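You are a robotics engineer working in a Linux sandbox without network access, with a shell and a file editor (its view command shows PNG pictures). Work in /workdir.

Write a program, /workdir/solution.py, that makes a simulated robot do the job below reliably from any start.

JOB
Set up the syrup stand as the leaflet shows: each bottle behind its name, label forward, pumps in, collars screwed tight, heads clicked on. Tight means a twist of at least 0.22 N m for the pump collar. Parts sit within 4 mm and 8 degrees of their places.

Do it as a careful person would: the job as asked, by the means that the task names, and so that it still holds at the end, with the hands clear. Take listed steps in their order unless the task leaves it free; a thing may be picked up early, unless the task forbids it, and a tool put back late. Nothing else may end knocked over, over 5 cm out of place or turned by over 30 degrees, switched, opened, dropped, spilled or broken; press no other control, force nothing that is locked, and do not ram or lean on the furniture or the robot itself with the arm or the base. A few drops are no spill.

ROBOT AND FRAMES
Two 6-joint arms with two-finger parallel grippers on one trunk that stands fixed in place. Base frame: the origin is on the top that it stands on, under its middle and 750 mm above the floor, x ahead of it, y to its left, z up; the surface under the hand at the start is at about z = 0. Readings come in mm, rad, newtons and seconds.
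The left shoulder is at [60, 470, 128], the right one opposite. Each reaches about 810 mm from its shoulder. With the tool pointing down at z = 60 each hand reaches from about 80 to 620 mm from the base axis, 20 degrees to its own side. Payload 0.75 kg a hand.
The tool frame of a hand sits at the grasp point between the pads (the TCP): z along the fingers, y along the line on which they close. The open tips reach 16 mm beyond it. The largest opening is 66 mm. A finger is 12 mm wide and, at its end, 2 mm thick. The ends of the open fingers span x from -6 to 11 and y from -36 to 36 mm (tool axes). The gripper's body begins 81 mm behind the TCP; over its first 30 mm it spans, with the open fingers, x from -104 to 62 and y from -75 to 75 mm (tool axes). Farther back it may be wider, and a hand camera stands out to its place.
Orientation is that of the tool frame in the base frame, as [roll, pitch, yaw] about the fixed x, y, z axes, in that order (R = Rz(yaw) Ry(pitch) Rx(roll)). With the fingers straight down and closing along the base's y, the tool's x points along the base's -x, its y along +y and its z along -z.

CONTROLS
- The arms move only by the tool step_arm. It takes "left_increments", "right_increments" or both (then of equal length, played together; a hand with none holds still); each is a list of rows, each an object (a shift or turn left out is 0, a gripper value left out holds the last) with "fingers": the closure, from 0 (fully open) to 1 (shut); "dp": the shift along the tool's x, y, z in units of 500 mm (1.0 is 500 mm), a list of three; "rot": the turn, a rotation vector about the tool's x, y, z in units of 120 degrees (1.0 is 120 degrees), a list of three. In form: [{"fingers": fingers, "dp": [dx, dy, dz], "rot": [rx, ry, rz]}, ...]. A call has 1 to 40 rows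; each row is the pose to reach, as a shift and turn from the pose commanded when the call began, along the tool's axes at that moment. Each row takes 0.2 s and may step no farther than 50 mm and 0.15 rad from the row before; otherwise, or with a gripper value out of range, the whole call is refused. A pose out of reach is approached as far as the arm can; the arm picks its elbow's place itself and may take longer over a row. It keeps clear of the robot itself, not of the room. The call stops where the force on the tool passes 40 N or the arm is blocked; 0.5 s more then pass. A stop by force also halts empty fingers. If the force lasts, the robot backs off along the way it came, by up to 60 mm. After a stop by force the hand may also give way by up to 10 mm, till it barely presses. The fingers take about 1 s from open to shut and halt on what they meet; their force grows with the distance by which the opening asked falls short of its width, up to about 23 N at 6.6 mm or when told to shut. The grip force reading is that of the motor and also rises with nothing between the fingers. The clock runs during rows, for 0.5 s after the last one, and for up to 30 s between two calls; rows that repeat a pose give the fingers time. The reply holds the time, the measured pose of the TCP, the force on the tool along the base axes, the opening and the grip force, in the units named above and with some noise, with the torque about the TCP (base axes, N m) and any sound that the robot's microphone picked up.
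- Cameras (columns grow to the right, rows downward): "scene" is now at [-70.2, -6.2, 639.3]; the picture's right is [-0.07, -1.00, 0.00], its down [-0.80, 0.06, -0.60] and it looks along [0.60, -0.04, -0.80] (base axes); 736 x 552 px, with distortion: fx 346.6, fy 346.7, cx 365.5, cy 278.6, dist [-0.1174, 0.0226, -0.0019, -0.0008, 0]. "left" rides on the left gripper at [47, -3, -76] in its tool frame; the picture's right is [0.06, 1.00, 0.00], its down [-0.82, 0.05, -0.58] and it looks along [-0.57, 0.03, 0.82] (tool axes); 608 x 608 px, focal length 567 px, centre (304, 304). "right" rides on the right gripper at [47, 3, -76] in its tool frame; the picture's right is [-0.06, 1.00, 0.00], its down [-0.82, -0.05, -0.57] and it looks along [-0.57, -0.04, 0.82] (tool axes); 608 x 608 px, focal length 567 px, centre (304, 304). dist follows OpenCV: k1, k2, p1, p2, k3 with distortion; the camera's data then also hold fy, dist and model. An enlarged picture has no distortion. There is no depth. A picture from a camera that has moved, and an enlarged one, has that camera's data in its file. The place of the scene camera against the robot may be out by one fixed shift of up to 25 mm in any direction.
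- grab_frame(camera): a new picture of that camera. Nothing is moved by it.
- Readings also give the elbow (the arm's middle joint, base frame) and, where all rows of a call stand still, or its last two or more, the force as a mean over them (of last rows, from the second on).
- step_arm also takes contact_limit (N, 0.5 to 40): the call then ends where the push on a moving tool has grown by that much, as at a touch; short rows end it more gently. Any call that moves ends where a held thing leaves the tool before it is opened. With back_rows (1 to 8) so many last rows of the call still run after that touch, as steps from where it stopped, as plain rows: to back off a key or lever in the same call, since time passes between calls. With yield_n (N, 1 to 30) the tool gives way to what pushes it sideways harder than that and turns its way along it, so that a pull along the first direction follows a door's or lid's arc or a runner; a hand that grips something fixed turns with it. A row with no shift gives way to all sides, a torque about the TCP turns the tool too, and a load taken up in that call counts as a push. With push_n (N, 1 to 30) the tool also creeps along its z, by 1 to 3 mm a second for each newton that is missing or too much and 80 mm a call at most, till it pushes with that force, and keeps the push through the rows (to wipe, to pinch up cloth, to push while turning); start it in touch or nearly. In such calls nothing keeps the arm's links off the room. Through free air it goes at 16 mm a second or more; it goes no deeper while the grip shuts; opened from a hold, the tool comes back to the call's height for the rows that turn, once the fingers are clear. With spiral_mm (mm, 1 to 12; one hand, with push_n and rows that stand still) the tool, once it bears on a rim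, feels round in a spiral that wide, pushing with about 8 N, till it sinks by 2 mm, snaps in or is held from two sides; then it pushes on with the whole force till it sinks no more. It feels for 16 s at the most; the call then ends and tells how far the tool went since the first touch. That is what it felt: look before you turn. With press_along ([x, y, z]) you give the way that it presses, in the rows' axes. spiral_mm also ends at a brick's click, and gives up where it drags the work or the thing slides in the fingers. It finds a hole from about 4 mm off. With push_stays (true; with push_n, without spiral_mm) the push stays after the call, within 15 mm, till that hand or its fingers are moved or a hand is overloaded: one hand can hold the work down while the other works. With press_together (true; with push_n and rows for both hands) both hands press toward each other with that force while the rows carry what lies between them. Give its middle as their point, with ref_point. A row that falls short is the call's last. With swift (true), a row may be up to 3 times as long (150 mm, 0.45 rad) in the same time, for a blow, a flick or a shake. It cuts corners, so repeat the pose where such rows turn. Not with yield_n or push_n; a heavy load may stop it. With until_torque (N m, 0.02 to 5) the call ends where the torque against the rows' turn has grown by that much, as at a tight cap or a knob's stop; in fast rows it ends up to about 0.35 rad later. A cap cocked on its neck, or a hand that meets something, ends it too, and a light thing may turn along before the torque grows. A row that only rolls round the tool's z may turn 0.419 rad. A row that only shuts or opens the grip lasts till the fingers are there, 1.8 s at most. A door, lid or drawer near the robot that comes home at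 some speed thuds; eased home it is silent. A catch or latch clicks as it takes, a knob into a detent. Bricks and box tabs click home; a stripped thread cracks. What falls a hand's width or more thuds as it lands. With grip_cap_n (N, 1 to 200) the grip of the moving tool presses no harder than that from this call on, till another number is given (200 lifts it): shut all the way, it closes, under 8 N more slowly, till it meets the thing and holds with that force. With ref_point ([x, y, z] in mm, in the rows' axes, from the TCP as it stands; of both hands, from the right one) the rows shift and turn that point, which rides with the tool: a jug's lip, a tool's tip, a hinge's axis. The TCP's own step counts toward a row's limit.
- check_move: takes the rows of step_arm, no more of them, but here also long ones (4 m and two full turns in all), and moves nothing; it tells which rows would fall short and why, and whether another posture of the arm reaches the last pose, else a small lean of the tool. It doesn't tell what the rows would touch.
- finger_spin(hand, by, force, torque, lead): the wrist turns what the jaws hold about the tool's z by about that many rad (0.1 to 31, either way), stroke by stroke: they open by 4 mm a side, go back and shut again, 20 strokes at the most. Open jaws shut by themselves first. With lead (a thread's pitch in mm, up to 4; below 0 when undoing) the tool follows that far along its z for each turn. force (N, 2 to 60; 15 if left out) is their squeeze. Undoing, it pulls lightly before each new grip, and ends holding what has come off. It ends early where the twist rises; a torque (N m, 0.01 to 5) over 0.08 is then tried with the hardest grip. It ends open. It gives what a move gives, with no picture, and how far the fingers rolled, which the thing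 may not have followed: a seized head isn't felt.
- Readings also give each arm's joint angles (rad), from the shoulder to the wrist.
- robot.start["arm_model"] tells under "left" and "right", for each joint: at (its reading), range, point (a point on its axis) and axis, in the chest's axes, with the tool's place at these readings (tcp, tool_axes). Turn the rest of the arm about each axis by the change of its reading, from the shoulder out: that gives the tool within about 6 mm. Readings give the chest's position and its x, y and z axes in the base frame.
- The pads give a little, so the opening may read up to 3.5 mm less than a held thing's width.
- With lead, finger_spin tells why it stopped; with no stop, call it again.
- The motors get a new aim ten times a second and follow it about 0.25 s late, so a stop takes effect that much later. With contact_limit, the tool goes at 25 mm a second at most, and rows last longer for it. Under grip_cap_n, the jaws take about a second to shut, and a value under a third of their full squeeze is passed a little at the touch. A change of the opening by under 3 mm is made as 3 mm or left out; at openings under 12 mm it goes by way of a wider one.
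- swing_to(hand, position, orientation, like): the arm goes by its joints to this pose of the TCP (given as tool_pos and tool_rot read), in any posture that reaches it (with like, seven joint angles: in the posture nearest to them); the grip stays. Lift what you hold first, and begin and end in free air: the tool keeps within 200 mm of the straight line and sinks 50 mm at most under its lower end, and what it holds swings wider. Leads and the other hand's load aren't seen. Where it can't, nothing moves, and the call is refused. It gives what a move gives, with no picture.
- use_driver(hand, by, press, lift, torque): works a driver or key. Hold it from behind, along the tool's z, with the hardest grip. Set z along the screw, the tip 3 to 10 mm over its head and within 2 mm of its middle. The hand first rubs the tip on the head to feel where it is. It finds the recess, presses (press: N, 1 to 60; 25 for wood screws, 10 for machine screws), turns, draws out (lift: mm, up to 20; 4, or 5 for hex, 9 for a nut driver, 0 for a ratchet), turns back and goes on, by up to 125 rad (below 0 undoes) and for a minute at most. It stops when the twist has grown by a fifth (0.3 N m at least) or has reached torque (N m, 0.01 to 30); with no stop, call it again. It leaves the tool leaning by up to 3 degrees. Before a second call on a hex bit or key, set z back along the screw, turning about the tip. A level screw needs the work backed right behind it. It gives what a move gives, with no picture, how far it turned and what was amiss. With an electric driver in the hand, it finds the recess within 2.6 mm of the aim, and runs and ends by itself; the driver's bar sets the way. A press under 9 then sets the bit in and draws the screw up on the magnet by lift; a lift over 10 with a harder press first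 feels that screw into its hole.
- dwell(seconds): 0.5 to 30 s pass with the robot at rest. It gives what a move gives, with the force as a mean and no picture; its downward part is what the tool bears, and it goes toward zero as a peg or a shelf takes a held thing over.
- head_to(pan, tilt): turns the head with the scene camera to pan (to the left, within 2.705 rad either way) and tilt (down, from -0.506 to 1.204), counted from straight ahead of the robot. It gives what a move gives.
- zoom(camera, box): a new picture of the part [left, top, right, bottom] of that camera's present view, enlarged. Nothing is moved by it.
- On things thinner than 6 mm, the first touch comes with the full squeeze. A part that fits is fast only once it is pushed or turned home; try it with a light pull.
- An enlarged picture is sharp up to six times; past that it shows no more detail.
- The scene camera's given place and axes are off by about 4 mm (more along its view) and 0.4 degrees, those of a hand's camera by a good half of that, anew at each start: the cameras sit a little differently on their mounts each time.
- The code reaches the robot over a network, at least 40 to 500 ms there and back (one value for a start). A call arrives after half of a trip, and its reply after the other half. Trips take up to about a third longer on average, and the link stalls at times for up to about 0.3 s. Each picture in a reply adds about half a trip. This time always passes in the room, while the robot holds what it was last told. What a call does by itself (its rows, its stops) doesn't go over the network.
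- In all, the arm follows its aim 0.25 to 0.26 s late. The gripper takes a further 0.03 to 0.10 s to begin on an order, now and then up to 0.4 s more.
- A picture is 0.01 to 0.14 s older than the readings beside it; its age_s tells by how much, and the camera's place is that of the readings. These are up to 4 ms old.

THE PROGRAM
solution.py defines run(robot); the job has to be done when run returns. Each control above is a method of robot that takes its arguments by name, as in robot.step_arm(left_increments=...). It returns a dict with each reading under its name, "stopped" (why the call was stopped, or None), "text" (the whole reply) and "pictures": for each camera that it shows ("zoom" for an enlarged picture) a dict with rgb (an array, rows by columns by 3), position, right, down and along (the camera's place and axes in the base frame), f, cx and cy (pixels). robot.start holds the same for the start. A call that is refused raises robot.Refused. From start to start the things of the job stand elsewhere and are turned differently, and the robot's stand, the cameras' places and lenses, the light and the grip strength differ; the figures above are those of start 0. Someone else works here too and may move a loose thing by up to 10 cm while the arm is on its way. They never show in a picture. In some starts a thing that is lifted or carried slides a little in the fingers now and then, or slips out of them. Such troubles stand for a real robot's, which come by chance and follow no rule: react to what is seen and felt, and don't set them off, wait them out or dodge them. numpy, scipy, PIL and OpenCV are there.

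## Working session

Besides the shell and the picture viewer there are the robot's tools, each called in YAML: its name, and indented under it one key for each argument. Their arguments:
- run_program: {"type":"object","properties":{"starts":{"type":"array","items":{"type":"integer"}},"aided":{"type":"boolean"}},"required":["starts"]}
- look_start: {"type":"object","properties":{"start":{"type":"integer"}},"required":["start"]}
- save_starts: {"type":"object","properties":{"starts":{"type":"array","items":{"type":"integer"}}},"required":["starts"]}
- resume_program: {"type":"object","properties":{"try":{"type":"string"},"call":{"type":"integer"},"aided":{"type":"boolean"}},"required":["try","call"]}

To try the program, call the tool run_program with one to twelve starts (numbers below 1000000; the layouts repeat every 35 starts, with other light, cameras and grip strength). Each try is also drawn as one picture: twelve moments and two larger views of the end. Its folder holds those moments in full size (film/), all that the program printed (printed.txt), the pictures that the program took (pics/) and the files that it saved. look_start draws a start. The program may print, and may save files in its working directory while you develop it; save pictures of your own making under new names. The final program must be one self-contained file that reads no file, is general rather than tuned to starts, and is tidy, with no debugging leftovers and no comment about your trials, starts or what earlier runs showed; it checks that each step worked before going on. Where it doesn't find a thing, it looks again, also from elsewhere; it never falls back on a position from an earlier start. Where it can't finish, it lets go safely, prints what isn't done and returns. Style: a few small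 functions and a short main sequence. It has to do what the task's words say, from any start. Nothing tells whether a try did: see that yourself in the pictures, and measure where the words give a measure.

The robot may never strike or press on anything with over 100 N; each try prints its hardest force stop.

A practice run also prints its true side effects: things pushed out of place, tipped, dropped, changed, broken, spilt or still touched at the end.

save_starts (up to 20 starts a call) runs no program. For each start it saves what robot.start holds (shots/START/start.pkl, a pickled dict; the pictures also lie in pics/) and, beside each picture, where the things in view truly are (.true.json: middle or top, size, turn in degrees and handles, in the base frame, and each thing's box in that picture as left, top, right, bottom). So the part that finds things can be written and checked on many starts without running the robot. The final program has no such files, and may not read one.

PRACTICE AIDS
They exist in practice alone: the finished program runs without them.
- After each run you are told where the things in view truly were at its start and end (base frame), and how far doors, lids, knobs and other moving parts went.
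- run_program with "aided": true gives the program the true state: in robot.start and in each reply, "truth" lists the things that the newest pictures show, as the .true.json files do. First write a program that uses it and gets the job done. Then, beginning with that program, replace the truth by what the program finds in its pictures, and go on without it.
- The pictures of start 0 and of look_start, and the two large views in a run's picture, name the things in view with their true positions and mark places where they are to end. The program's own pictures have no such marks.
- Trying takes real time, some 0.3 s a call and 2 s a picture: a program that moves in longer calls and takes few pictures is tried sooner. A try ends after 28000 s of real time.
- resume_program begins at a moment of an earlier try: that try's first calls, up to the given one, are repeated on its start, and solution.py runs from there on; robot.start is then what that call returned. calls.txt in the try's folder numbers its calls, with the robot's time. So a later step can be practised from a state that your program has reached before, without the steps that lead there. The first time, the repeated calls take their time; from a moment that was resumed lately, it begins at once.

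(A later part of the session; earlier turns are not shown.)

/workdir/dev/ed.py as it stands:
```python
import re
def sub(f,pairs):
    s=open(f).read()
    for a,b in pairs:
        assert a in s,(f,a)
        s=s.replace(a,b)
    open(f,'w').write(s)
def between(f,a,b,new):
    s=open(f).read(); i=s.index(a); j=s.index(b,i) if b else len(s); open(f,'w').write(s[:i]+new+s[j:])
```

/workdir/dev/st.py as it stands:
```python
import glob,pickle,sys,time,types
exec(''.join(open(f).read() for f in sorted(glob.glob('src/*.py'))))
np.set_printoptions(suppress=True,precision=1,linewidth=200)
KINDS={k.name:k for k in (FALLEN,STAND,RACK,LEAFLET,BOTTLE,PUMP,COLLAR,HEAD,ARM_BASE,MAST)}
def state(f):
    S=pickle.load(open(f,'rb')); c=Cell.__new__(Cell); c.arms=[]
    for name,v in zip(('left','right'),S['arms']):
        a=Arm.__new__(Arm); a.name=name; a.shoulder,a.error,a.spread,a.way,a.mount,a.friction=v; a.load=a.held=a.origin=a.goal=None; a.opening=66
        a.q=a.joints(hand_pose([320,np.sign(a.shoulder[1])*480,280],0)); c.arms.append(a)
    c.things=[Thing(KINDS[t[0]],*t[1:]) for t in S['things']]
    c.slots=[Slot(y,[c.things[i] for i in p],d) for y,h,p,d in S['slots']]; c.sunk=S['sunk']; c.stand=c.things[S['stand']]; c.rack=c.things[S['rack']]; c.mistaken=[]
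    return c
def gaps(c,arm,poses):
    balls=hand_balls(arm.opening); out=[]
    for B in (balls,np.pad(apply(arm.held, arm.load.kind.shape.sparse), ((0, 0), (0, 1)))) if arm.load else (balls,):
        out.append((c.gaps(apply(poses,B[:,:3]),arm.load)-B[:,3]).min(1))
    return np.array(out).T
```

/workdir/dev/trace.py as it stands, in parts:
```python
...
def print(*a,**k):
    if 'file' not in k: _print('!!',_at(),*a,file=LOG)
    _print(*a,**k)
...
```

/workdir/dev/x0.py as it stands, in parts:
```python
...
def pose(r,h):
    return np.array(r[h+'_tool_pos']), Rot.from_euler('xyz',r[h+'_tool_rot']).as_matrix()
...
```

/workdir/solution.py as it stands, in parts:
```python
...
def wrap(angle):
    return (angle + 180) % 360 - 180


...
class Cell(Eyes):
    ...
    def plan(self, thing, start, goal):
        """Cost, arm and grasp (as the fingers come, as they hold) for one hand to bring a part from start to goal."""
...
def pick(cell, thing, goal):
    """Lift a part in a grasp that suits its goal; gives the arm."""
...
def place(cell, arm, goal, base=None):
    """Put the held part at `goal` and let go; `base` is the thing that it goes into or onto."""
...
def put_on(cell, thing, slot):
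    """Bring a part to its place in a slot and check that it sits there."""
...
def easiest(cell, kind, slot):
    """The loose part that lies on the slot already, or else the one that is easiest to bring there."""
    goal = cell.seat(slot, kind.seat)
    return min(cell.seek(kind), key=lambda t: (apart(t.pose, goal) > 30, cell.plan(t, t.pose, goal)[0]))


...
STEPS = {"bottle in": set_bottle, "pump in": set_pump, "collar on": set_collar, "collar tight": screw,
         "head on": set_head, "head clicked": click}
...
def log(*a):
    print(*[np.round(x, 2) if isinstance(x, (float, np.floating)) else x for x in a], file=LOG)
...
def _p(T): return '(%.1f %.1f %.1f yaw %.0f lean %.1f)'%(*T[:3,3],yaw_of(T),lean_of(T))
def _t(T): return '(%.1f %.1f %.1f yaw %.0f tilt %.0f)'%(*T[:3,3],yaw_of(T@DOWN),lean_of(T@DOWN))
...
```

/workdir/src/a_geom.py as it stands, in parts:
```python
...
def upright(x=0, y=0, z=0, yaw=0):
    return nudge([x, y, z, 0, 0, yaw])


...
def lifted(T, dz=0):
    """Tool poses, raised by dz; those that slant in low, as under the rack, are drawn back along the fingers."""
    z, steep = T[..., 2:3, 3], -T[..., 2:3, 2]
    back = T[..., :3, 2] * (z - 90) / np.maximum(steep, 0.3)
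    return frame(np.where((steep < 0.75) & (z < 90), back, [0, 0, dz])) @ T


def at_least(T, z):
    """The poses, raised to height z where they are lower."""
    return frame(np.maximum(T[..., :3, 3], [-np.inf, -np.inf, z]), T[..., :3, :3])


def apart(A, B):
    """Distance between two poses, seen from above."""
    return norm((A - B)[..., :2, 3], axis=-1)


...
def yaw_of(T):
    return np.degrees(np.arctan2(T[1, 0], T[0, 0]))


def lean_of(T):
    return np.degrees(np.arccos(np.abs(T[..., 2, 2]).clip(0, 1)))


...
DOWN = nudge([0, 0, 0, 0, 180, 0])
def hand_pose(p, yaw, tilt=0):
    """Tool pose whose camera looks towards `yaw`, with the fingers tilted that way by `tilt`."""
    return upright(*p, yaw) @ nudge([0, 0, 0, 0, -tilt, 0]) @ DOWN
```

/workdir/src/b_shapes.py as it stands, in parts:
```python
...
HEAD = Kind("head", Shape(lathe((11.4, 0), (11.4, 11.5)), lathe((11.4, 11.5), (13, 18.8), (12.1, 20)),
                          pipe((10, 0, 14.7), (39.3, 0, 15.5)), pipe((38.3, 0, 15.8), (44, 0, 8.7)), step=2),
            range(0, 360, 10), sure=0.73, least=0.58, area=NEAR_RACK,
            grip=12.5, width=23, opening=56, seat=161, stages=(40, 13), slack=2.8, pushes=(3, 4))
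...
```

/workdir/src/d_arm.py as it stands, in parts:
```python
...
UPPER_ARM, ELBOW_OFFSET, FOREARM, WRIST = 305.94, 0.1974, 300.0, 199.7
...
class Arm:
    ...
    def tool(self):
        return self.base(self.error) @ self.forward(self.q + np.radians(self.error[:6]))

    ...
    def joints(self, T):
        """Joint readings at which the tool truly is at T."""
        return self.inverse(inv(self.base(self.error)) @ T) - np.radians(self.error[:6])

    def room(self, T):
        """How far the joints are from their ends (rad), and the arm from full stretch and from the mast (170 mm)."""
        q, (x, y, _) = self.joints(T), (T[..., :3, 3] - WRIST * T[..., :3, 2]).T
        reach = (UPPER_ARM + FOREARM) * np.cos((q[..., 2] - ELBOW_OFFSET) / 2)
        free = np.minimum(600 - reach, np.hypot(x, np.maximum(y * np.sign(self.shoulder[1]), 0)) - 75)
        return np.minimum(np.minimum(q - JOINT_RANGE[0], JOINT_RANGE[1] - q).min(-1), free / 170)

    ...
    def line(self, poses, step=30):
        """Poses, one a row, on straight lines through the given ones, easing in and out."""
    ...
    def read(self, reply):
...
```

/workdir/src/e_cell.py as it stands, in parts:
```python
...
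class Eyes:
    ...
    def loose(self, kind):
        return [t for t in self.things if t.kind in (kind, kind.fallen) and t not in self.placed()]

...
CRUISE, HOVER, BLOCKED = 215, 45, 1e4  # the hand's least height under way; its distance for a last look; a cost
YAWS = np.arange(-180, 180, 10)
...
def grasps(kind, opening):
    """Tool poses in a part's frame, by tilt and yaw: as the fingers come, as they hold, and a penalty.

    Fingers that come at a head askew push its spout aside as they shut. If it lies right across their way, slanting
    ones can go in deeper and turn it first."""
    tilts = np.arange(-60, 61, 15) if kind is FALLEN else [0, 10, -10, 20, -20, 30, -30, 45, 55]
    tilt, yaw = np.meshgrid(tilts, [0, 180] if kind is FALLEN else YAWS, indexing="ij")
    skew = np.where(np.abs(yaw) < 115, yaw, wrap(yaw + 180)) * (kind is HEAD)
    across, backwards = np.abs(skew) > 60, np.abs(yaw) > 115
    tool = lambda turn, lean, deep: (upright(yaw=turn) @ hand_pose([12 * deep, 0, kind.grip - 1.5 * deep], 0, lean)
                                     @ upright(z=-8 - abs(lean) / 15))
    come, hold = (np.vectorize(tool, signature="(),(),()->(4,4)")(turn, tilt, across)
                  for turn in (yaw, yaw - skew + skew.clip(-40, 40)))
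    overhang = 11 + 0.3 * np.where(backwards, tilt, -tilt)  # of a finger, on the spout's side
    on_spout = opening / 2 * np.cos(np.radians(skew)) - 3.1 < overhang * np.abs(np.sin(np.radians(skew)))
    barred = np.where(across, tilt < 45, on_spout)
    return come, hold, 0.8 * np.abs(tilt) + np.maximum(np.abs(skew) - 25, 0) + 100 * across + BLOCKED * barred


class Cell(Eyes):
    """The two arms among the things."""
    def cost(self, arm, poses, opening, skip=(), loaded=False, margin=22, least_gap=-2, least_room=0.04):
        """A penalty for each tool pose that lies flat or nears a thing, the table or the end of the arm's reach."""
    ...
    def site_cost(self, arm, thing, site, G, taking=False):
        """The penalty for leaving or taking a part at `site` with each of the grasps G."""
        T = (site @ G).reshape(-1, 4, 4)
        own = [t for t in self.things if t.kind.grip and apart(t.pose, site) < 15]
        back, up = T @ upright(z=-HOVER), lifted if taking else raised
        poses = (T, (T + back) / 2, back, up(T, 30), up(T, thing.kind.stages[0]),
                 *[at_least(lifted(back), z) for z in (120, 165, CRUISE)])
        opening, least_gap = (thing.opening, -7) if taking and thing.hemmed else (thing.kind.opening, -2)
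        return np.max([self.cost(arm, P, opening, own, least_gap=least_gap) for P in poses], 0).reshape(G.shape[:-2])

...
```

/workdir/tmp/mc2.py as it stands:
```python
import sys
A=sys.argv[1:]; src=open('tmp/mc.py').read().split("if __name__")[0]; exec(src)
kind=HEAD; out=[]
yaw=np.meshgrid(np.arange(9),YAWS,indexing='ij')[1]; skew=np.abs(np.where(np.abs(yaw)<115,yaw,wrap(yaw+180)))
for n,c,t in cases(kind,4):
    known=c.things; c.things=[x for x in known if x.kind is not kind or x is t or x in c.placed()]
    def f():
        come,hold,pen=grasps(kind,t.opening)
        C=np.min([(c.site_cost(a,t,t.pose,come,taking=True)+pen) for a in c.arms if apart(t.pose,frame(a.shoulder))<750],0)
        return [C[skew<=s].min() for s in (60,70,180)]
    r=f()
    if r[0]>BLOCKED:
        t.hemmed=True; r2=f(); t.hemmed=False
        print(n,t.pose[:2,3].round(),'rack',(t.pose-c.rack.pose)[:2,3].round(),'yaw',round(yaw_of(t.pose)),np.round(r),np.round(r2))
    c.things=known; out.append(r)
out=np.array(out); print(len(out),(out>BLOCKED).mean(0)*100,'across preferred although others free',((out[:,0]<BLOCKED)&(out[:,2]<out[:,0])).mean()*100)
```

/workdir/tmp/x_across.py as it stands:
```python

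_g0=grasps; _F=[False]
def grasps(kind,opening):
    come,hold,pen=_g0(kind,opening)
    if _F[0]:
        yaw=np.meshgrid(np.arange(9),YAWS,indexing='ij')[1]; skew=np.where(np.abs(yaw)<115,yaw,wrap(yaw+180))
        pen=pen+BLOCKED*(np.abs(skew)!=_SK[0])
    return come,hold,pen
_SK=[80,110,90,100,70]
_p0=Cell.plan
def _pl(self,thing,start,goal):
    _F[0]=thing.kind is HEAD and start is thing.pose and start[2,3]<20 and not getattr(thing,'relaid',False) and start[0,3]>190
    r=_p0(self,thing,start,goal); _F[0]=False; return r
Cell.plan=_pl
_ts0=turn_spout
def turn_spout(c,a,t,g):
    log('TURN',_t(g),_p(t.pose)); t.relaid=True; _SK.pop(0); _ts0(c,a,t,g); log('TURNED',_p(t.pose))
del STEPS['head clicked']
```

```bash
cd /workdir && grep  "TURN\|PICK\|!!\|sight\|==\|halfway\|out of reach" runs/051_start243/log.txt | cut -c1-200 | head -70
```

```text
== #554 t866 head on 85
   halfway 101.02 (150.0 -260.0 0.0 yaw 180 lean 0.0)
   #554 t866 PICK head (157.0 -383.9 0.0 yaw -70 lean 0.0) cost 43
    #557 t884 sight H o001_head (157.1 -384.2 -1.1 yaw -71 lean 0.0) moved [ 0.1 -0.3 -1.1] [-0.  -0.  -0.5] sup 0.93 ERR [-2.5  0.4 -1.1] yaw 0 TILT 0
    #562 t889 sight H o002_head (157.1 -384.4 -0.6 yaw -71 lean 0.0) moved [ 0.  -0.1  0.5] [ 0.  -0.  -0.4] sup 0.90 ERR [-2.6  0.2 -0.6] yaw -0 TILT 0
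   #566 t894 PICKED head right open 23.5 grip pt [-0.5 -1.1 10. ]
   halfway 68.35 (150.0 -260.0 0.0 yaw 180 lean 0.0)
   #581 t922 PICK head (150.0 -260.0 0.0 yaw 180 lean 0.0) cost 58
    #584 t932 sight H o011_head (150.8 -261.5 0.8 yaw -180 lean 0.0) moved [ 0.8 -1.5  0.8] [-0.   0.   0.2] sup 0.83 ERR [-0.7 -0.4  0.8] yaw 0 TILT 0
    #589 t938 sight H o012_head (150.9 -261.4 0.5 yaw -180 lean 0.0) moved [ 0.1  0.1 -0.3] [-0.  -0.   0.2] sup 0.75 ERR [-0.6 -0.3  0.5] yaw 0 TILT 0
   #592 t942 PICKED head right open 23.1 grip pt [ 0.3 -0.9  9. ]
    #610 t967 sight H o023_head (259.4 -6.7 171.9 yaw 179 lean 0.4) moved [0.  0.8 0.6] [-0.4 -0.  -0.6] sup 0.83 ERR [ 1.9 -0.3 -0.1] yaw -0 TILT 0
    #610 t967 sight H o024_head (259.2 -6.7 172.2 yaw 179 lean 0.6) moved [-0.1  0.8  0.9] [-0.5 -0.1 -0.6] sup 0.83 ERR [ 1.8 -0.3  0.2] yaw 0 TILT 0
== #610 t967 head on 0
   halfway 201.75 (150.0 -200.0 0.0 yaw 0 lean 0.0)
   #610 t967 PICK head (233.0 -320.7 0.1 yaw -99 lean 0.0) cost 197
    #613 t987 sight H o025_head (232.4 -321.4 0.4 yaw -98 lean 0.0) moved [-0.6 -0.8  0.3] [-0.   0.   0.3] sup 0.68 ERR [-3.9 -0.6  0.4] yaw -5 TILT 0
TURN (0.7 4.2 18.8 yaw 80 tilt 45) (232.4 -321.4 0.4 yaw -98 lean 0.0)
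    #622 t999 sight H o026_head (234.6 -323.1 0.5 yaw -80 lean 0.0) moved [ 2.2 -1.7  0.1] [-0.  -0.  18.3] sup 0.66 ERR [-3.5 -0.2  0.5] yaw -4 TILT 0
TURNED (234.6 -323.1 0.5 yaw -80 lean 0.0)
    #626 t1013 sight H o027_head (234.7 -322.4 -0.2 yaw -76 lean 0.0) moved [ 0.1  0.8 -0.7] [ 0.  -0.   4.4] sup 0.87 ERR [-2.2  0.8 -0.2] yaw 0 TILT 0
    #631 t1019 sight H o028_head (234.6 -322.2 0.0 yaw -75 lean 0.0) moved [-0.1  0.2  0.3] [ 0.  -0.   0.3] sup 0.79 ERR [-2.2  1.1  0. ] yaw 1 TILT 0
   #634 t1023 PICKED head right open 22.4 grip pt [ 0.4 -1.   6.5]
   halfway 1.35 (150.0 -260.0 0.0 yaw 90 lean 0.0)
   #651 t1057 PICK head (150.0 -260.0 0.0 yaw 90 lean 0.0) cost 1
    #655 t1070 sight H o037_head (151.2 -261.2 0.2 yaw 90 lean 0.0) moved [ 1.2 -1.2  0.2] [0.  0.  0.1] sup 0.83 ERR [-0.8  0.5  0.2] yaw -1 TILT 0
    #660 t1076 sight H o038_head (151.7 -261.2 -0.0 yaw 90 lean 0.0) moved [ 0.5 -0.  -0.2] [ 0.   0.  -0.1] sup 0.70 ERR [-0.3  0.5 -0. ] yaw -1 TILT 0
   #664 t1081 PICKED head right open 22.4 grip pt [-1.6 -1.   8.2]
    #682 t1106 sight H o049_head (257.8 -91.9 171.8 yaw 180 lean 1.3) moved [-0.2 -0.8 -0.3] [0.  1.3 0.1] sup 0.82 ERR [0.1 0.3 0.4] yaw -0 TILT 1
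    #682 t1106 sight H o050_head (257.8 -91.9 171.7 yaw 180 lean 1.4) moved [-0.2 -0.8 -0.4] [0.1 1.4 0.1] sup 0.82 ERR [0.1 0.3 0.3] yaw -0 TILT 1
== #682 t1106 head on -85
   halfway 10027.01 (150.0 -220.0 0.0 yaw -90 lean 0.0)
   #682 t1106 PICK head (278.5 -362.5 -0.1 yaw -99 lean 0.0) cost 10044
!! #682 t1106 Trying again: a head is out of reach.
== #687 t1124 head on -85
   halfway 10027.01 (150.0 -220.0 0.0 yaw -90 lean 0.0)
   #687 t1124 PICK head (278.5 -362.5 -0.1 yaw -99 lean 0.0) cost 10055
!! #687 t1124 Trying again: a head is out of reach.
== #690 t1124 head on -85
   halfway 10027.01 (150.0 -220.0 0.0 yaw -90 lean 0.0)
   #690 t1124 PICK head (278.5 -362.5 -0.1 yaw -99 lean 0.0) cost 10055
!! #690 t1124 Trying again: a head is out of reach.
== #693 t1124 head on -85
   halfway 10027.01 (150.0 -220.0 0.0 yaw -90 lean 0.0)
   #693 t1124 PICK head (278.5 -362.5 -0.1 yaw -99 lean 0.0) cost 10055
!! #693 t1124 Trying again: a head is out of reach.
== #696 t1124 head on -85
   halfway 10027.01 (150.0 -220.0 0.0 yaw -90 lean 0.0)
   #696 t1124 PICK head (278.5 -362.5 -0.1 yaw -99 lean 0.0) cost 10055
!! #696 t1124 Trying again: a head is out of reach.
== #699 t1124 head on -85
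   halfway 10027.01 (150.0 -220.0 0.0 yaw -90 lean 0.0)
   #699 t1124 PICK head (278.5 -362.5 -0.1 yaw -99 lean 0.0) cost 10055
    raise Trouble(f"a {thing.kind.name} is out of reach")
<run_path>.Trouble: a head is out of reach
!! #699 t1124 CRASH Trouble('a head is out of reach')
```

```bash
cd /workdir && sed -i 's/hand_pose(\[12 \* deep, 0/hand_pose([17 * deep, 0/' src/e_cell.py && python3 tmp/mc2.py | awk '{print $0}' | tail -26 | cut -c1-110; sed -i 's/_SK=\[80,110,90,100,70\]/_SK=[90,100,80,70]/; s/start\[0,3\]>190/start[0,3]>190 and start[1,3]<-300/' tmp/x_across.py; python3 dev/resume.py runs/041_start243 553 tmp/x_across.py; python3 -m py_compile solution.py
```

```text
0 [ 388. -268.] rack [ 5. 42.] yaw -61 [10119. 10119. 10119.] [295. 295. 295.]
1 [ 369. -295.] rack [-14.  15.] yaw -110 [10090. 10090.   265.] [10086. 10086.   252.]
4 [ 356. -326.] rack [-27. -16.] yaw -107 [10111. 10111.   210.] [311. 311. 210.]
4 [ 364. -288.] rack [-19.  22.] yaw -107 [10096. 10096.   298.] [10089. 10089.   249.]
4 [ 380. -335.] rack [ -3. -25.] yaw -104 [10377. 10377.   282.] [10377. 10377.   254.]
7 [ 327. -202.] rack [-56. 108.] yaw -107 [10282. 10282. 10282.] [304. 304. 304.]
8 [ 150. -399.] rack [-233.  -89.] yaw 119 [10485. 10180. 10180.] [10201. 10180. 10180.]
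8 [ 376. -285.] rack [-7. 25.] yaw -101 [10381. 10381.   344.] [10389. 10389.   278.]
9 [ 342. -218.] rack [-41.  92.] yaw -87 [10279. 10279. 10279.] [279. 279. 279.]
9 [ 406. -335.] rack [ 23. -25.] yaw -126 [10111. 10111. 10111.] [278. 278. 278.]
10 [ 370. -292.] rack [-13.  18.] yaw -114 [10094. 10094.   289.] [10080. 10080.   261.]
15 [ 361. -248.] rack [-22.  12.] yaw -98 [10107. 10107.   223.] [10107. 10107.   214.]
15 [ 376. -257.] rack [-7.  3.] yaw -82 [10282.   241.   229.] [282. 219. 219.]
18 [ 380. -284.] rack [ -3. -24.] yaw -117 [10190. 10190.   276.] [10109. 10109.   263.]
18 [ 394. -246.] rack [11. 14.] yaw -107 [10120. 10120.   319.] [10120. 10120.   280.]
22 [ 349. -268.] rack [-34.  42.] yaw -109 [10089. 10089. 10089.] [241. 241. 241.]
23 [ 401. -309.] rack [18.  1.] yaw -88 [10554. 10281. 10281.] [10693. 10281.   399.]
23 [ 429. -319.] rack [46. -9.] yaw -87 [10090. 10090. 10090.] [279. 279. 279.]
26 [ 384. -318.] rack [ 1. -8.] yaw -103 [10626. 10524.   269.] [10702. 10524.   269.]
27 [ 350. -316.] rack [-33.  -6.] yaw -113 [10078. 10078.   215.] [247. 247. 215.]
27 [ 366. -312.] rack [-17.  -2.] yaw -97 [10443. 10443.   213.] [10691. 10589.   213.]
27 [ 370. -313.] rack [-13.  -3.] yaw -99 [10479. 10479.   229.] [10704. 10704.   229.]
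31 [ 401. -285.] rack [18. 25.] yaw 97 [10397. 10397. 10397.] [10420. 10420.   370.]
31 [ 413. -317.] rack [30. -7.] yaw 84 [10609. 10609. 10609.] [10434. 10434. 10434.]
32 [ 392. -315.] rack [ 9. -5.] yaw -93 [10502. 10502.   267.] [10502. 10502.   267.]
420 [5.95 5.71 2.38] across preferred although others free 0.0
```

resume_program:
  try: "041_start243"
  call: 553
  aided: true

```text
start 243: the program ran to its end; ended at 1128 s after 100 calls; force stops 0; side effects: none; picture: runs/052_start243/film.png
truly, at the start (base frame, mm): vanilla syrup middle [192.0, 200.0, 66.0], turned -101.0 degrees; dip pump middle [383.0, -255.0, 82.0], turned -90.0 degrees; cherry syrup middle [311.0, 126.0, 66.0], turned -108.0 degrees; dip pump middle [383.0, -310.0, 82.0], turned -90.0 degrees; mint syrup middle [174.0, -28.0, 66.0], turned -87.0 degrees; dip pump middle [383.0, -365.0, 82.0], turned -90.0 degrees; pump collar middle [80.0, -184.0, 10.0], turned -97.0 degrees; pump head middle [170.0, -389.0, 10.0], turned 19.0 degrees; pump collar middle [164.0, -252.0, 10.0], turned -95.0 degrees; pump head middle [239.0, -326.0, 10.0], turned -3.0 degrees; pump collar middle [318.0, -256.0, 10.0], turned -104.0 degrees; pump head middle [284.0, -368.0, 10.0], turned -6.0 degrees; crank middle [391.0, 401.0, 19.0], turned -93.0 degrees; domed thumb nut middle [333.0, 470.0, 10.0], turned -90.0 degrees; mill case middle [313.0, 610.0, 53.0], turned -90.0 degrees; mill leaflet middle [567.0, 610.0, 133.0], turned -90.0 degrees
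truly, at the end (base frame, mm): vanilla syrup middle [263.0, 4.0, 76.0], turned -90.0 degrees; dip pump middle [263.0, -166.0, 100.0], turned -94.0 degrees; cherry syrup middle [263.0, -80.0, 76.0], turned -93.0 degrees; dip pump middle [263.0, -81.0, 100.0], turned 70.0 degrees; mint syrup middle [263.0, -165.0, 76.0], turned -93.0 degrees; dip pump middle [263.0, 4.0, 100.0], turned -89.0 degrees; pump collar middle [263.0, 4.0, 140.0], turned -60.0 degrees; pump head middle [246.0, 5.0, 181.0], turned -91.0 degrees; pump collar middle [263.0, -80.0, 140.0], turned -109.0 degrees; pump head middle [239.0, -326.0, 10.0], turned -3.0 degrees; pump collar middle [263.0, -165.0, 140.0], turned -116.0 degrees; pump head middle [284.0, -368.0, 10.0], turned -6.0 degrees; mill case middle [313.0, 610.0, 53.0], turned -90.0 degrees; domed thumb nut middle [333.0, 470.0, 10.0], turned -90.0 degrees; thumb nut middle [263.0, 470.0, 9.0], turned -90.0 degrees; crank middle [391.0, 401.0, 19.0], turned -93.0 degrees
Trying again: there is no free way for the right hand.
Trying again: there is no free way for the right hand.
Trying again: there is no free way for the right hand.
Trying again: there is no free way for the right hand.
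Trying again: there is no free way for the right hand.
Trying again: there is no free way for the right hand.
Trying again: there is no free way for the right hand.
Trying again: there is no free way for the right hand.
Trying again: there is no free way for the right hand.
Trying again: there is no free way for the right hand.
CRASH Trouble('there is no free way for the right hand')
```

```bash
cd /workdir && sed -n '/head on 0/,$p' runs/052_start243/log.txt | grep -v "track S" | cut -c1-200 | head -30; tail -8 runs/052_start243/moves.txt | cut -c1-150; ls runs/052_start243/state*
```

```text
== #611 t968 head on 0
   halfway 336.88 (150.0 -80.0 0.0 yaw 0 lean 0.0)
   #611 t968 PICK head (233.0 -320.7 0.1 yaw -99 lean 0.0) cost 333
!! #612 t981 Trying again: there is no free way for the right hand.
== #616 t989 head on -85
   halfway 456.98 (150.0 -120.0 0.0 yaw 0 lean 0.0)
   #616 t989 PICK head (233.0 -320.7 0.1 yaw -99 lean 0.0) cost 453
!! #617 t1001 Trying again: there is no free way for the right hand.
== #620 t1001 head on 0
   halfway 576.88 (150.0 -80.0 0.0 yaw 0 lean 0.0)
   #620 t1001 PICK head (233.0 -320.7 0.1 yaw -99 lean 0.0) cost 573
!! #621 t1016 Trying again: there is no free way for the right hand.
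== #624 t1016 head on -85
   halfway 697.0 (150.0 -120.0 0.0 yaw 0 lean 0.0)
   #624 t1016 PICK head (233.0 -320.7 0.1 yaw -99 lean 0.0) cost 693
!! #625 t1031 Trying again: there is no free way for the right hand.
== #628 t1031 head on 0
   halfway 816.88 (150.0 -80.0 0.0 yaw 0 lean 0.0)
   #628 t1031 PICK head (233.0 -320.7 0.1 yaw -99 lean 0.0) cost 813
!! #629 t1044 Trying again: there is no free way for the right hand.
== #632 t1044 head on -85
   halfway 937.01 (150.0 -120.0 0.0 yaw 0 lean 0.0)
   #632 t1044 PICK head (233.0 -320.7 0.1 yaw -99 lean 0.0) cost 933
!! #633 t1058 Trying again: there is no free way for the right hand.
== #636 t1058 head on 0
   halfway 1056.88 (150.0 -80.0 0.0 yaw 0 lean 0.0)
   #636 t1058 PICK head (233.0 -320.7 0.1 yaw -99 lean 0.0) cost 1053
!! #637 t1072 Trying again: there is no free way for the right hand.
== #640 t1072 head on -85
   halfway 1177.01 (150.0 -120.0 0.0 yaw 0 lean 0.0)
625 step_arm right 2 [326.9, -474.3, 283.2] [-1.3, 0.2, 0.5] [-0.03, -0.01, -0.04] 55.8 0.0 
629 step_arm right 2 [327.1, -474.6, 283.2] [-0.9, -0.7, -0.1] [0.04, 0.02, -0.02] 55.8 0.1 
633 step_arm right 2 [327.1, -474.6, 283.2] [1.0, 0.0, -0.6] [-0.05, -0.03, -0.04] 55.8 0.1 
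637 step_arm right 2 [327.2, -474.6, 283.1] [1.3, 0.3, 1.7] [-0.01, 0.01, -0.06] 55.8 0.0 
641 step_arm right 2 [327.2, -474.7, 283.1] [0.7, 0.8, 0.4] [0.0, 0.01, -0.01] 55.8 0.1 
645 step_arm right 2 [327.2, -474.7, 283.0] [-0.1, 0.7, -0.2] [-0.03, -0.01, -0.03] 55.8 0.0 
649 step_arm right 2 [327.2, -474.7, 283.0] [0.5, 0.0, 0.2] [-0.01, 0.01, 0.02] 55.8 0.1 
653 step_arm right 2 [327.2, -474.7, 283.0] [-0.7, -0.5, 0.2] [-0.03, 0.03, 0.0] 55.8 0.0 
runs/052_start243/state0554.pkl
runs/052_start243/state0611.pkl
runs/052_start243/state0616.pkl
runs/052_start243/state0620.pkl
runs/052_start243/state0624.pkl
runs/052_start243/state0628.pkl
runs/052_start243/state0632.pkl
runs/052_start243/state0636.pkl
runs/052_start243/state0640.pkl
runs/052_start243/state0644.pkl
runs/052_start243/state0648.pkl
runs/052_start243/state0652.pkl
```

```bash
cd /workdir && cat > tmp/t1.py <<'EOF'
exec(open('dev/st.py').read())
c=state('runs/052_start243/state0611.pkl'); arm=c.arms[1]; arm.opening=56
t=min(c.loose(HEAD),key=lambda t:apart(t.pose,upright(233,-320)))
T=t.pose@hand_pose([17,0,11],0,45)@upright(z=-11); T=t.pose@upright(yaw=90)@inv(t.pose)@T@upright(z=-45)
print(T[:3,3],yaw_of(T@DOWN))
s=arm.tool(); e=lifted(T); path=arm.line([s,at_least(e,215),e,T])
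np.set_printoptions(precision=2)
for P in path: print(P[:3,3].round(),arm.joints(P),arm.room(P).round(2),(P[:3,3]-WRIST*P[:3,2]).round(), c.cost(arm,P[None],56,least_gap=7,least_room=-.11).round())
EOF
python3 tmp/t1.py
```

```text
[ 210.7 -317.3   50.7] -8.554054642559386
[ 315. -474.  278.] [ 0.08 -0.34  1.75 -0.1   1.68  0.07] 0.47 [ 310. -474.  477.] [0.]
[ 305. -463.  274.] [ 0.13 -0.4   1.82 -0.1   1.63  0.14] 0.52 [ 290. -463.  473.] [0.]
[ 290. -446.  267.] [ 0.23 -0.5   1.92 -0.13  1.55  0.25] 0.6 [ 259. -445.  464.] [0.]
[ 276. -429.  260.] [ 0.36 -0.58  2.01 -0.18  1.48  0.39] 0.67 [ 229. -427.  455.] [0.]
[ 261. -413.  254.] [ 0.53 -0.65  2.09 -0.26  1.43  0.57] 0.72 [ 199. -409.  444.] [0.]
[ 246. -396.  248.] [ 0.73 -0.71  2.15 -0.36  1.4   0.8 ] 0.75 [ 170. -390.  432.] [0.]
[ 231. -379.  241.] [ 0.97 -0.73  2.21 -0.49  1.4   1.06] 0.75 [ 141. -371.  419.] [0.]
[ 216. -362.  234.] [ 1.2  -0.73  2.26 -0.61  1.44  1.32] 0.71 [ 112. -351.  405.] [0.]
[ 201. -345.  228.] [ 1.42 -0.69  2.29 -0.71  1.49  1.56] 0.66 [  85. -331.  390.] [0.]
[ 187. -328.  222.] [ 1.59 -0.61  2.3  -0.78  1.55  1.76] 0.6 [  58. -311.  373.] [0.]
[ 177. -317.  217.] [ 1.68 -0.56  2.3  -0.82  1.58  1.88] 0.57 [  41. -297.  362.] [0.]
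[ 172. -311.  215.] [ 1.73 -0.52  2.3  -0.83  1.59  1.93] 0.56 [  32. -290.  356.] [0.]
[ 172. -311.  207.] [ 1.73 -0.52  2.32 -0.83  1.57  1.95] 0.58 [  32. -290.  348.] [0.]
[ 172. -311.  190.] [ 1.73 -0.5   2.37 -0.83  1.52  1.99] 0.63 [  32. -290.  331.] [0.]
[ 172. -311.  165.] [ 1.73 -0.46  2.44 -0.84  1.45  2.06] 0.61 [  32. -290.  306.] [0.]
[ 172. -311.  140.] [ 1.73 -0.42  2.49 -0.85  1.38  2.14] 0.56 [  32. -290.  281.] [0.]
[ 172. -311.  115.] [ 1.73 -0.36  2.55 -0.86  1.29  2.22] 0.5 [  32. -290.  256.] [2.]
[ 172. -311.   98.] [ 1.73 -0.31  2.58 -0.88  1.24  2.28] 0.47 [  32. -290.  240.] [10128.]
[ 172. -311.   90.] [ 1.73 -0.28  2.59 -0.89  1.21  2.31] 0.46 [  32. -290.  231.] [10267.]
[ 178. -312.   83.] [ 1.7  -0.27  2.61 -0.92  1.17  2.31] 0.44 [  39. -291.  225.] [10171.]
[ 191. -314.   70.] [ 1.63 -0.23  2.64 -0.97  1.09  2.34] 0.41 [  52. -293.  212.] [10053.]
[ 204. -316.   57.] [ 1.56 -0.18  2.66 -1.04  1.02  2.37] 0.39 [  65. -295.  198.] [8.]
[ 211. -317.   51.] [ 1.53 -0.16  2.67 -1.08  0.98  2.39] 0.38 [  71. -296.  192.] [1.]
```

```bash
cd /workdir && cat > tmp/t1.py <<'EOF'
exec(open('dev/st.py').read())
c=state('runs/052_start243/state0611.pkl'); arm=c.arms[1]; arm.opening=56
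t=min(c.loose(HEAD),key=lambda t:apart(t.pose,upright(233,-320)))
come,hold,pen=grasps(HEAD,56); yaw=np.meshgrid(np.arange(9),YAWS,indexing='ij')[1]
C=c.site_cost(arm,t,t.pose,come,taking=True)+pen+BLOCKED*(np.abs(yaw)!=90); i=np.unravel_index(C.argmin(),C.shape); print(C[i],i)
T=t.pose@come[i]@upright(z=-45)
print(T[:3,3],yaw_of(T@DOWN),lean_of(T))
s=arm.tool(); e=lifted(T); path=arm.line([s,at_least(e,215),e,T])
np.set_printoptions(precision=2)
for P in path[8:]: print(P[:3,3].round(),arm.joints(P),arm.room(P).round(2),(P[:3,3]-WRIST*P[:3,2]).round(), c.cost(arm,P[None],56,least_gap=7,least_room=-.11).round(), gaps(c,arm,P[None]))
EOF
python3 tmp/t1.py
```

```text
302.024283717828 (np.int64(8), np.int64(27))
[ 203.9 -316.3   43.6] -8.554042972913281 55.00000678151716
[ 199. -364.  237.] [ 1.42 -0.77  2.3  -0.72  1.54  1.5 ] 0.61 [  80. -352.  397.] [0.] [[30.]]
[ 184. -350.  231.] [ 1.62 -0.71  2.32 -0.8   1.61  1.72] 0.54 [  53. -335.  381.] [0.] [[30.]]
[ 169. -335.  226.] [ 1.78 -0.63  2.34 -0.84  1.67  1.9 ] 0.48 [  26. -318.  365.] [0.] [[30.]]
[ 153. -321.  220.] [ 1.89 -0.53  2.33 -0.87  1.71  2.05] 0.44 [   1. -300.  348.] [0.] [[30.]]
[ 143. -311.  217.] [ 1.95 -0.45  2.32 -0.89  1.74  2.13] 0.41 [ -15. -288.  336.] [0.] [[30.]]
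[ 138. -306.  215.] [ 1.98 -0.42  2.32 -0.89  1.75  2.17] 0.4 [ -23. -282.  330.] [0.] [[30.]]
[ 138. -306.  207.] [ 1.98 -0.4   2.34 -0.89  1.73  2.2 ] 0.42 [ -23. -282.  321.] [0.] [[30.]]
[ 138. -306.  190.] [ 1.98 -0.38  2.38 -0.88  1.69  2.24] 0.46 [ -23. -282.  305.] [0.] [[30.]]
[ 138. -306.  165.] [ 1.98 -0.33  2.43 -0.87  1.61  2.32] 0.54 [ -23. -282.  280.] [0.] [[30.]]
[ 138. -306.  140.] [ 1.98 -0.27  2.48 -0.87  1.54  2.39] 0.56 [ -23. -282.  255.] [2.] [[16.98]]
[ 138. -306.  115.] [ 1.98 -0.2   2.52 -0.87  1.46  2.47] 0.48 [ -23. -282.  230.] [34.] [[8.]]
[ 138. -306.   98.] [ 1.98 -0.15  2.55 -0.88  1.41  2.53] 0.42 [ -23. -282.  213.] [10043.] [[6.92]]
[ 138. -306.   90.] [ 1.98 -0.12  2.56 -0.89  1.38  2.56] 0.39 [ -23. -282.  205.] [10093.] [[2.48]]
[ 146. -308.   85.] [ 1.95 -0.11  2.58 -0.91  1.35  2.56] 0.39 [ -16. -283.  199.] [10142.] [[-0.49]]
[ 160. -310.   75.] [ 1.89 -0.09  2.61 -0.96  1.28  2.58] 0.37 [  -2. -285.  189.] [10287.] [[-6.43]]
[ 182. -313.   59.] [ 1.79 -0.05  2.65 -1.06  1.19  2.62] 0.33 [  20. -289.  174.] [10241.] [[-4.82]]
[ 197. -315.   49.] [ 1.72 -0.01  2.67 -1.14  1.13  2.65] 0.3 [  35. -291.  163.] [10076.] [[3.87]]
[ 204. -316.   44.] [ 1.68  0.01  2.68 -1.18  1.1   2.67] 0.28 [  42. -292.  158.] [35.] [[8.21]]
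```

```bash
cd /workdir && python3 - <<'EOF'
import sys; sys.path.insert(0,'dev')
from ed import *
sub('src/e_cell.py',[('''        back, up = T @ upright(z=-HOVER), lifted if taking else raised
        poses = (T, (T + back) / 2, back, up(T, 30), up(T, thing.kind.stages[0]),
                 *[at_least(lifted(back), z) for z in (120, 165, CRUISE)])
''','''        back, up = lifted(T @ upright(z=-HOVER)), lifted if taking else raised
        poses = (*np.linspace(T, back, 5), up(T, 30), up(T, thing.kind.stages[0]),
                 *[at_least(back, z) for z in (120, 165, CRUISE)])
''')])
EOF
cat > tmp/x_across.py <<'EOF'

_g0=grasps; _F=[False]
def grasps(kind,opening):
    come,hold,pen=_g0(kind,opening)
    if _F[0]:
        yaw=np.meshgrid(np.arange(9),YAWS,indexing='ij')[1]; skew=np.where(np.abs(yaw)<115,yaw,wrap(yaw+180))
        pen=pen+2000*(np.abs(skew)!=_SK[0])
    return come,hold,pen
_SK=[90,100,110,80,70]
_p0=Cell.plan
def _pl(self,thing,start,goal):
    _F[0]=thing.kind is HEAD and start is thing.pose and start[2,3]<20 and not getattr(thing,'relaid',False)
    r=_p0(self,thing,start,goal); _F[0]=False; return r
Cell.plan=_pl
_ts0=turn_spout
def turn_spout(c,a,t,g):
    log('TURN',_t(g),_p(t.pose)); t.relaid=True; _SK.pop(0); _ts0(c,a,t,g); log('TURNED',_p(t.pose))
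del STEPS['head clicked']
EOF
python3 dev/resume.py runs/041_start243 553 tmp/x_across.py; python3 -m py_compile solution.py
```

```text
(no output)
```

resume_program:
  try: "041_start243"
  call: 553
  aided: true

```text
start 243: the program ran to its end; ended at 1085 s after 121 calls; force stops 0; side effects: none; picture: runs/053_start243/film.png
truly, at the start (base frame, mm): vanilla syrup middle [192.0, 200.0, 66.0], turned -101.0 degrees; dip pump middle [383.0, -255.0, 82.0], turned -90.0 degrees; cherry syrup middle [311.0, 126.0, 66.0], turned -108.0 degrees; dip pump middle [383.0, -310.0, 82.0], turned -90.0 degrees; mint syrup middle [174.0, -28.0, 66.0], turned -87.0 degrees; dip pump middle [383.0, -365.0, 82.0], turned -90.0 degrees; pump collar middle [80.0, -184.0, 10.0], turned -97.0 degrees; pump head middle [170.0, -389.0, 10.0], turned 19.0 degrees; pump collar middle [164.0, -252.0, 10.0], turned -95.0 degrees; pump head middle [239.0, -326.0, 10.0], turned -3.0 degrees; pump collar middle [318.0, -256.0, 10.0], turned -104.0 degrees; pump head middle [284.0, -368.0, 10.0], turned -6.0 degrees; crank middle [391.0, 401.0, 19.0], turned -93.0 degrees; domed thumb nut middle [333.0, 470.0, 10.0], turned -90.0 degrees; mill case middle [313.0, 610.0, 53.0], turned -90.0 degrees; mill leaflet middle [567.0, 610.0, 133.0], turned -90.0 degrees
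truly, at the end (base frame, mm): vanilla syrup middle [264.0, 4.0, 76.0], turned -90.0 degrees; dip pump middle [263.0, -165.0, 100.0], turned -93.0 degrees; cherry syrup middle [263.0, -80.0, 76.0], turned -92.0 degrees; dip pump middle [263.0, -80.0, 100.0], turned 71.0 degrees; mint syrup middle [263.0, -165.0, 76.0], turned -92.0 degrees; dip pump middle [263.0, 4.0, 100.0], turned -89.0 degrees; pump collar middle [264.0, 4.0, 140.0], turned -60.0 degrees; pump head middle [247.0, -165.0, 182.0], turned -90.0 degrees; pump collar middle [263.0, -80.0, 140.0], turned -108.0 degrees; pump head middle [247.0, 5.0, 182.0], turned -91.0 degrees; pump collar middle [263.0, -165.0, 140.0], turned -115.0 degrees; pump head middle [247.0, -80.0, 181.0], turned -91.0 degrees; mill case middle [313.0, 610.0, 53.0], turned -90.0 degrees; domed thumb nut middle [333.0, 470.0, 10.0], turned -90.0 degrees; thumb nut middle [263.0, 470.0, 9.0], turned -90.0 degrees; crank middle [391.0, 401.0, 19.0], turned -93.0 degrees
```

```bash
cd /workdir && grep  "TURN\|PICK\|!!\|sight\|==\|halfway\|out of reach" runs/053_start243/log.txt | cut -c1-200 | head -70
```

```text
== #554 t866 head on 85
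   halfway 2067.59 (150.0 -60.0 0.0 yaw 180 lean 0.0)
   #554 t866 PICK head (233.0 -320.7 0.1 yaw -99 lean 0.0) cost 2064
    #557 t886 sight H o001_head (232.5 -320.5 -0.3 yaw -92 lean 0.0) moved [-0.5  0.2 -0.4] [-0.  -0.   6.1] sup 0.86 ERR [-2.2  0.2 -0.3] yaw 1 TILT 0
    #562 t892 sight H o002_head (232.5 -320.5 -0.6 yaw -92 lean 0.0) moved [ 0.  -0.  -0.3] [ 0.  -0.   0.4] sup 0.71 ERR [-2.1  0.2 -0.6] yaw 1 TILT 0
   #565 t896 PICKED head right open 22.8 grip pt [ 0.5 -1.   8.2]
    #583 t922 sight H o013_head (259.9 -6.8 172.2 yaw 179 lean 0.3) moved [0.3 0.8 1. ] [ 0.3  0.2 -0.5] sup 0.85 ERR [ 1.4 -0.3  0.2] yaw 0 TILT 1
    #583 t922 sight H o014_head (259.7 -6.9 172.8 yaw 179 lean 0.5) moved [0.  0.7 1.5] [ 0.4  0.3 -0.4] sup 0.82 ERR [ 1.1 -0.4  0.7] yaw 0 TILT 1
== #583 t922 head on 0
   halfway 2026.06 (150.0 -260.0 0.0 yaw -90 lean 0.0)
   #583 t922 PICK head (278.5 -362.5 -0.1 yaw -99 lean 0.0) cost 2044
    #586 t943 sight H o015_head (277.9 -362.1 -0.9 yaw -95 lean 0.0) moved [-0.6  0.4 -0.8] [ 0.  -0.   4.3] sup 0.78 ERR [-2.5  0.6 -0.9] yaw 1 TILT 0
    #591 t949 sight H o016_head (277.9 -362.0 -0.7 yaw -95 lean 0.0) moved [-0.   0.1  0.3] [ 0.  -0.   0.4] sup 0.72 ERR [-2.4  0.7 -0.7] yaw 1 TILT 0
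   #594 t953 PICKED head right open 22.4 grip pt [ 1.8 -1.   7.2]
    #615 t982 sight H o027_head (259.1 -91.8 171.4 yaw 180 lean 0.5) moved [ 0.5 -0.2  0. ] [-0.5  0.   0.1] sup 0.88 ERR [ 0.6 -0.7  0.4] yaw 1 TILT 0
    #615 t982 sight H o028_head (259.1 -91.8 171.4 yaw 180 lean 0.6) moved [ 0.4 -0.1  0. ] [-0.6 -0.1  0.1] sup 0.88 ERR [ 0.6 -0.7  0.5] yaw 1 TILT 0
== #615 t982 head on -85
   halfway 2037.52 (130.0 -260.0 0.0 yaw 180 lean 0.0)
   #615 t982 PICK head (157.0 -383.9 0.0 yaw -70 lean 0.0) cost 2037
    #618 t999 sight H o029_head (157.1 -384.2 -0.9 yaw -71 lean 0.0) moved [ 0.1 -0.3 -0.9] [-0.   0.  -0.6] sup 0.94 ERR [-2.4  0.4 -0.9] yaw 0 TILT 0
    #623 t1005 sight H o030_head (157.1 -384.0 -0.6 yaw -71 lean 0.0) moved [-0.1  0.2  0.3] [ 0.  -0.  -0.4] sup 0.91 ERR [-2.6  0.6 -0.6] yaw -0 TILT 0
   #626 t1009 PICKED head right open 22.8 grip pt [-0.1 -1.1  8.5]
   halfway 0.03 (130.0 -260.0 0.0 yaw 180 lean 0.0)
   #644 t1039 PICK head (130.0 -260.0 0.0 yaw 180 lean 0.0) cost 2000
    #647 t1047 sight H o039_head (132.2 -260.1 0.5 yaw 179 lean 0.0) moved [ 2.2 -0.1  0.5] [-0.   0.  -0.6] sup 0.91 ERR [-1.3  0.2  0.5] yaw -1 TILT 0
    #652 t1053 sight H o040_head (131.9 -260.2 0.6 yaw 179 lean 0.0) moved [-0.3 -0.   0.1] [-0.   0.  -0.1] sup 0.82 ERR [-1.6  0.2  0.6] yaw -1 TILT 0
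   #655 t1057 PICKED head right open 22.4 grip pt [ 0.2 -1.   6.8]
    #673 t1080 sight H o051_head (258.6 -177.2 171.6 yaw 180 lean 0.5) moved [ 0.6 -0.   0.2] [ 0.3 -0.4  0. ] sup 0.92 ERR [ 0.2 -0.9 -0.3] yaw -0 TILT 1
    #673 t1080 sight H o052_head (258.5 -177.2 171.7 yaw 180 lean 0.6) moved [ 0.5 -0.1  0.4] [ 0.3 -0.5  0. ] sup 0.92 ERR [ 0.1 -0.9 -0.1] yaw -0 TILT 1
```

```bash
cd /workdir && cat > tmp/x_across.py <<'EOF'

_g0=grasps; _F=[False]
def grasps(kind,opening):
    come,hold,pen=_g0(kind,opening)
    if _F[0]:
        yaw=np.meshgrid(np.arange(9),YAWS,indexing='ij')[1]; skew=np.where(np.abs(yaw)<115,yaw,wrap(yaw+180))
        pen=pen+2000*(np.abs(skew)!=_SK[0])
    return come,hold,pen
_SK=[90,100,110,80,70]
_p0=Cell.plan
def _pl(self,thing,start,goal):
    _F[0]=thing.kind is HEAD and start is thing.pose and start[2,3]<20 and getattr(thing,'force',False)
    r=_p0(self,thing,start,goal); _F[0]=False; return r
Cell.plan=_pl
_ts0=turn_spout
def turn_spout(c,a,t,g):
    log('TURN',_t(g),_p(t.pose)); t.force=False; _SK.pop(0); _ts0(c,a,t,g); log('TURNED',_p(t.pose))
def _sh(c,slot):
    t=easiest(c,HEAD,slot); site=min((upright(x,y,0,a) for x,y in ((300,140),(250,130)) for a in (0,90,180,270)),key=lambda s:c.plan(t,t.pose,s)[0])
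    place(c,pick(c,t,site),site); t.force=True; put_on(c,t,slot)
STEPS['head on']=_sh
del STEPS['head clicked']
EOF
python3 dev/resume.py runs/041_start243 553 tmp/x_across.py; python3 -m py_compile solution.py
```

```text
(no output)
```

resume_program:
  try: "041_start243"
  call: 553
  aided: true

```text
start 243: the program ran to its end; ended at 1619 s after 457 calls; force stops 0; side effects: syrup head is still touched; picture: runs/054_start243/film.png
truly, at the start (base frame, mm): vanilla syrup middle [192.0, 200.0, 66.0], turned -101.0 degrees; dip pump middle [383.0, -255.0, 82.0], turned -90.0 degrees; cherry syrup middle [311.0, 126.0, 66.0], turned -108.0 degrees; dip pump middle [383.0, -310.0, 82.0], turned -90.0 degrees; mint syrup middle [174.0, -28.0, 66.0], turned -87.0 degrees; dip pump middle [383.0, -365.0, 82.0], turned -90.0 degrees; pump collar middle [80.0, -184.0, 10.0], turned -97.0 degrees; pump head middle [170.0, -389.0, 10.0], turned 19.0 degrees; pump collar middle [164.0, -252.0, 10.0], turned -95.0 degrees; pump head middle [239.0, -326.0, 10.0], turned -3.0 degrees; pump collar middle [318.0, -256.0, 10.0], turned -104.0 degrees; pump head middle [284.0, -368.0, 10.0], turned -6.0 degrees; crank middle [391.0, 401.0, 19.0], turned -93.0 degrees; domed thumb nut middle [333.0, 470.0, 10.0], turned -90.0 degrees; mill case middle [313.0, 610.0, 53.0], turned -90.0 degrees; mill leaflet middle [567.0, 610.0, 133.0], turned -90.0 degrees
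truly, at the end (base frame, mm): vanilla syrup middle [264.0, 4.0, 76.0], turned -90.0 degrees; dip pump middle [263.0, -166.0, 100.0], turned -94.0 degrees; cherry syrup middle [263.0, -80.0, 76.0], turned -93.0 degrees; dip pump middle [263.0, -81.0, 100.0], turned 70.0 degrees; mint syrup middle [263.0, -165.0, 76.0], turned -93.0 degrees; dip pump middle [263.0, 5.0, 100.0], turned -89.0 degrees; pump collar middle [264.0, 4.0, 140.0], turned -60.0 degrees; pump head middle [170.0, -389.0, 10.0], turned 19.0 degrees; pump collar middle [263.0, -80.0, 140.0], turned -109.0 degrees; pump head middle [247.0, 5.0, 182.0], turned -90.0 degrees; pump collar middle [263.0, -165.0, 140.0], turned -116.0 degrees; pump head middle [289.0, -357.0, 51.0], turned 38.0 degrees; syrup stand middle [263.0, -80.0, 17.0], turned -90.0 degrees; mill case middle [313.0, 610.0, 53.0], turned -90.0 degrees; domed thumb nut middle [333.0, 470.0, 10.0], turned -90.0 degrees; thumb nut middle [263.0, 470.0, 9.0], turned -90.0 degrees
Trying again: a head cannot be put down the way it is held.
Trying again: a head cannot be put down the way it is held.
Trying again: a head cannot be put down the way it is held.
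Trying again: a head cannot be put down the way it is held.
Trying again: a head cannot be put down the way it is held.
Trying again: a head cannot be put down the way it is held.
Trying again: a head cannot be put down the way it is held.
Trying again: a head cannot be put down the way it is held.
Trying again: a head cannot be put down the way it is held.
Trying again: a head cannot be put down the way it is held.
CRASH Trouble('a head cannot be put down the way it is held')
```

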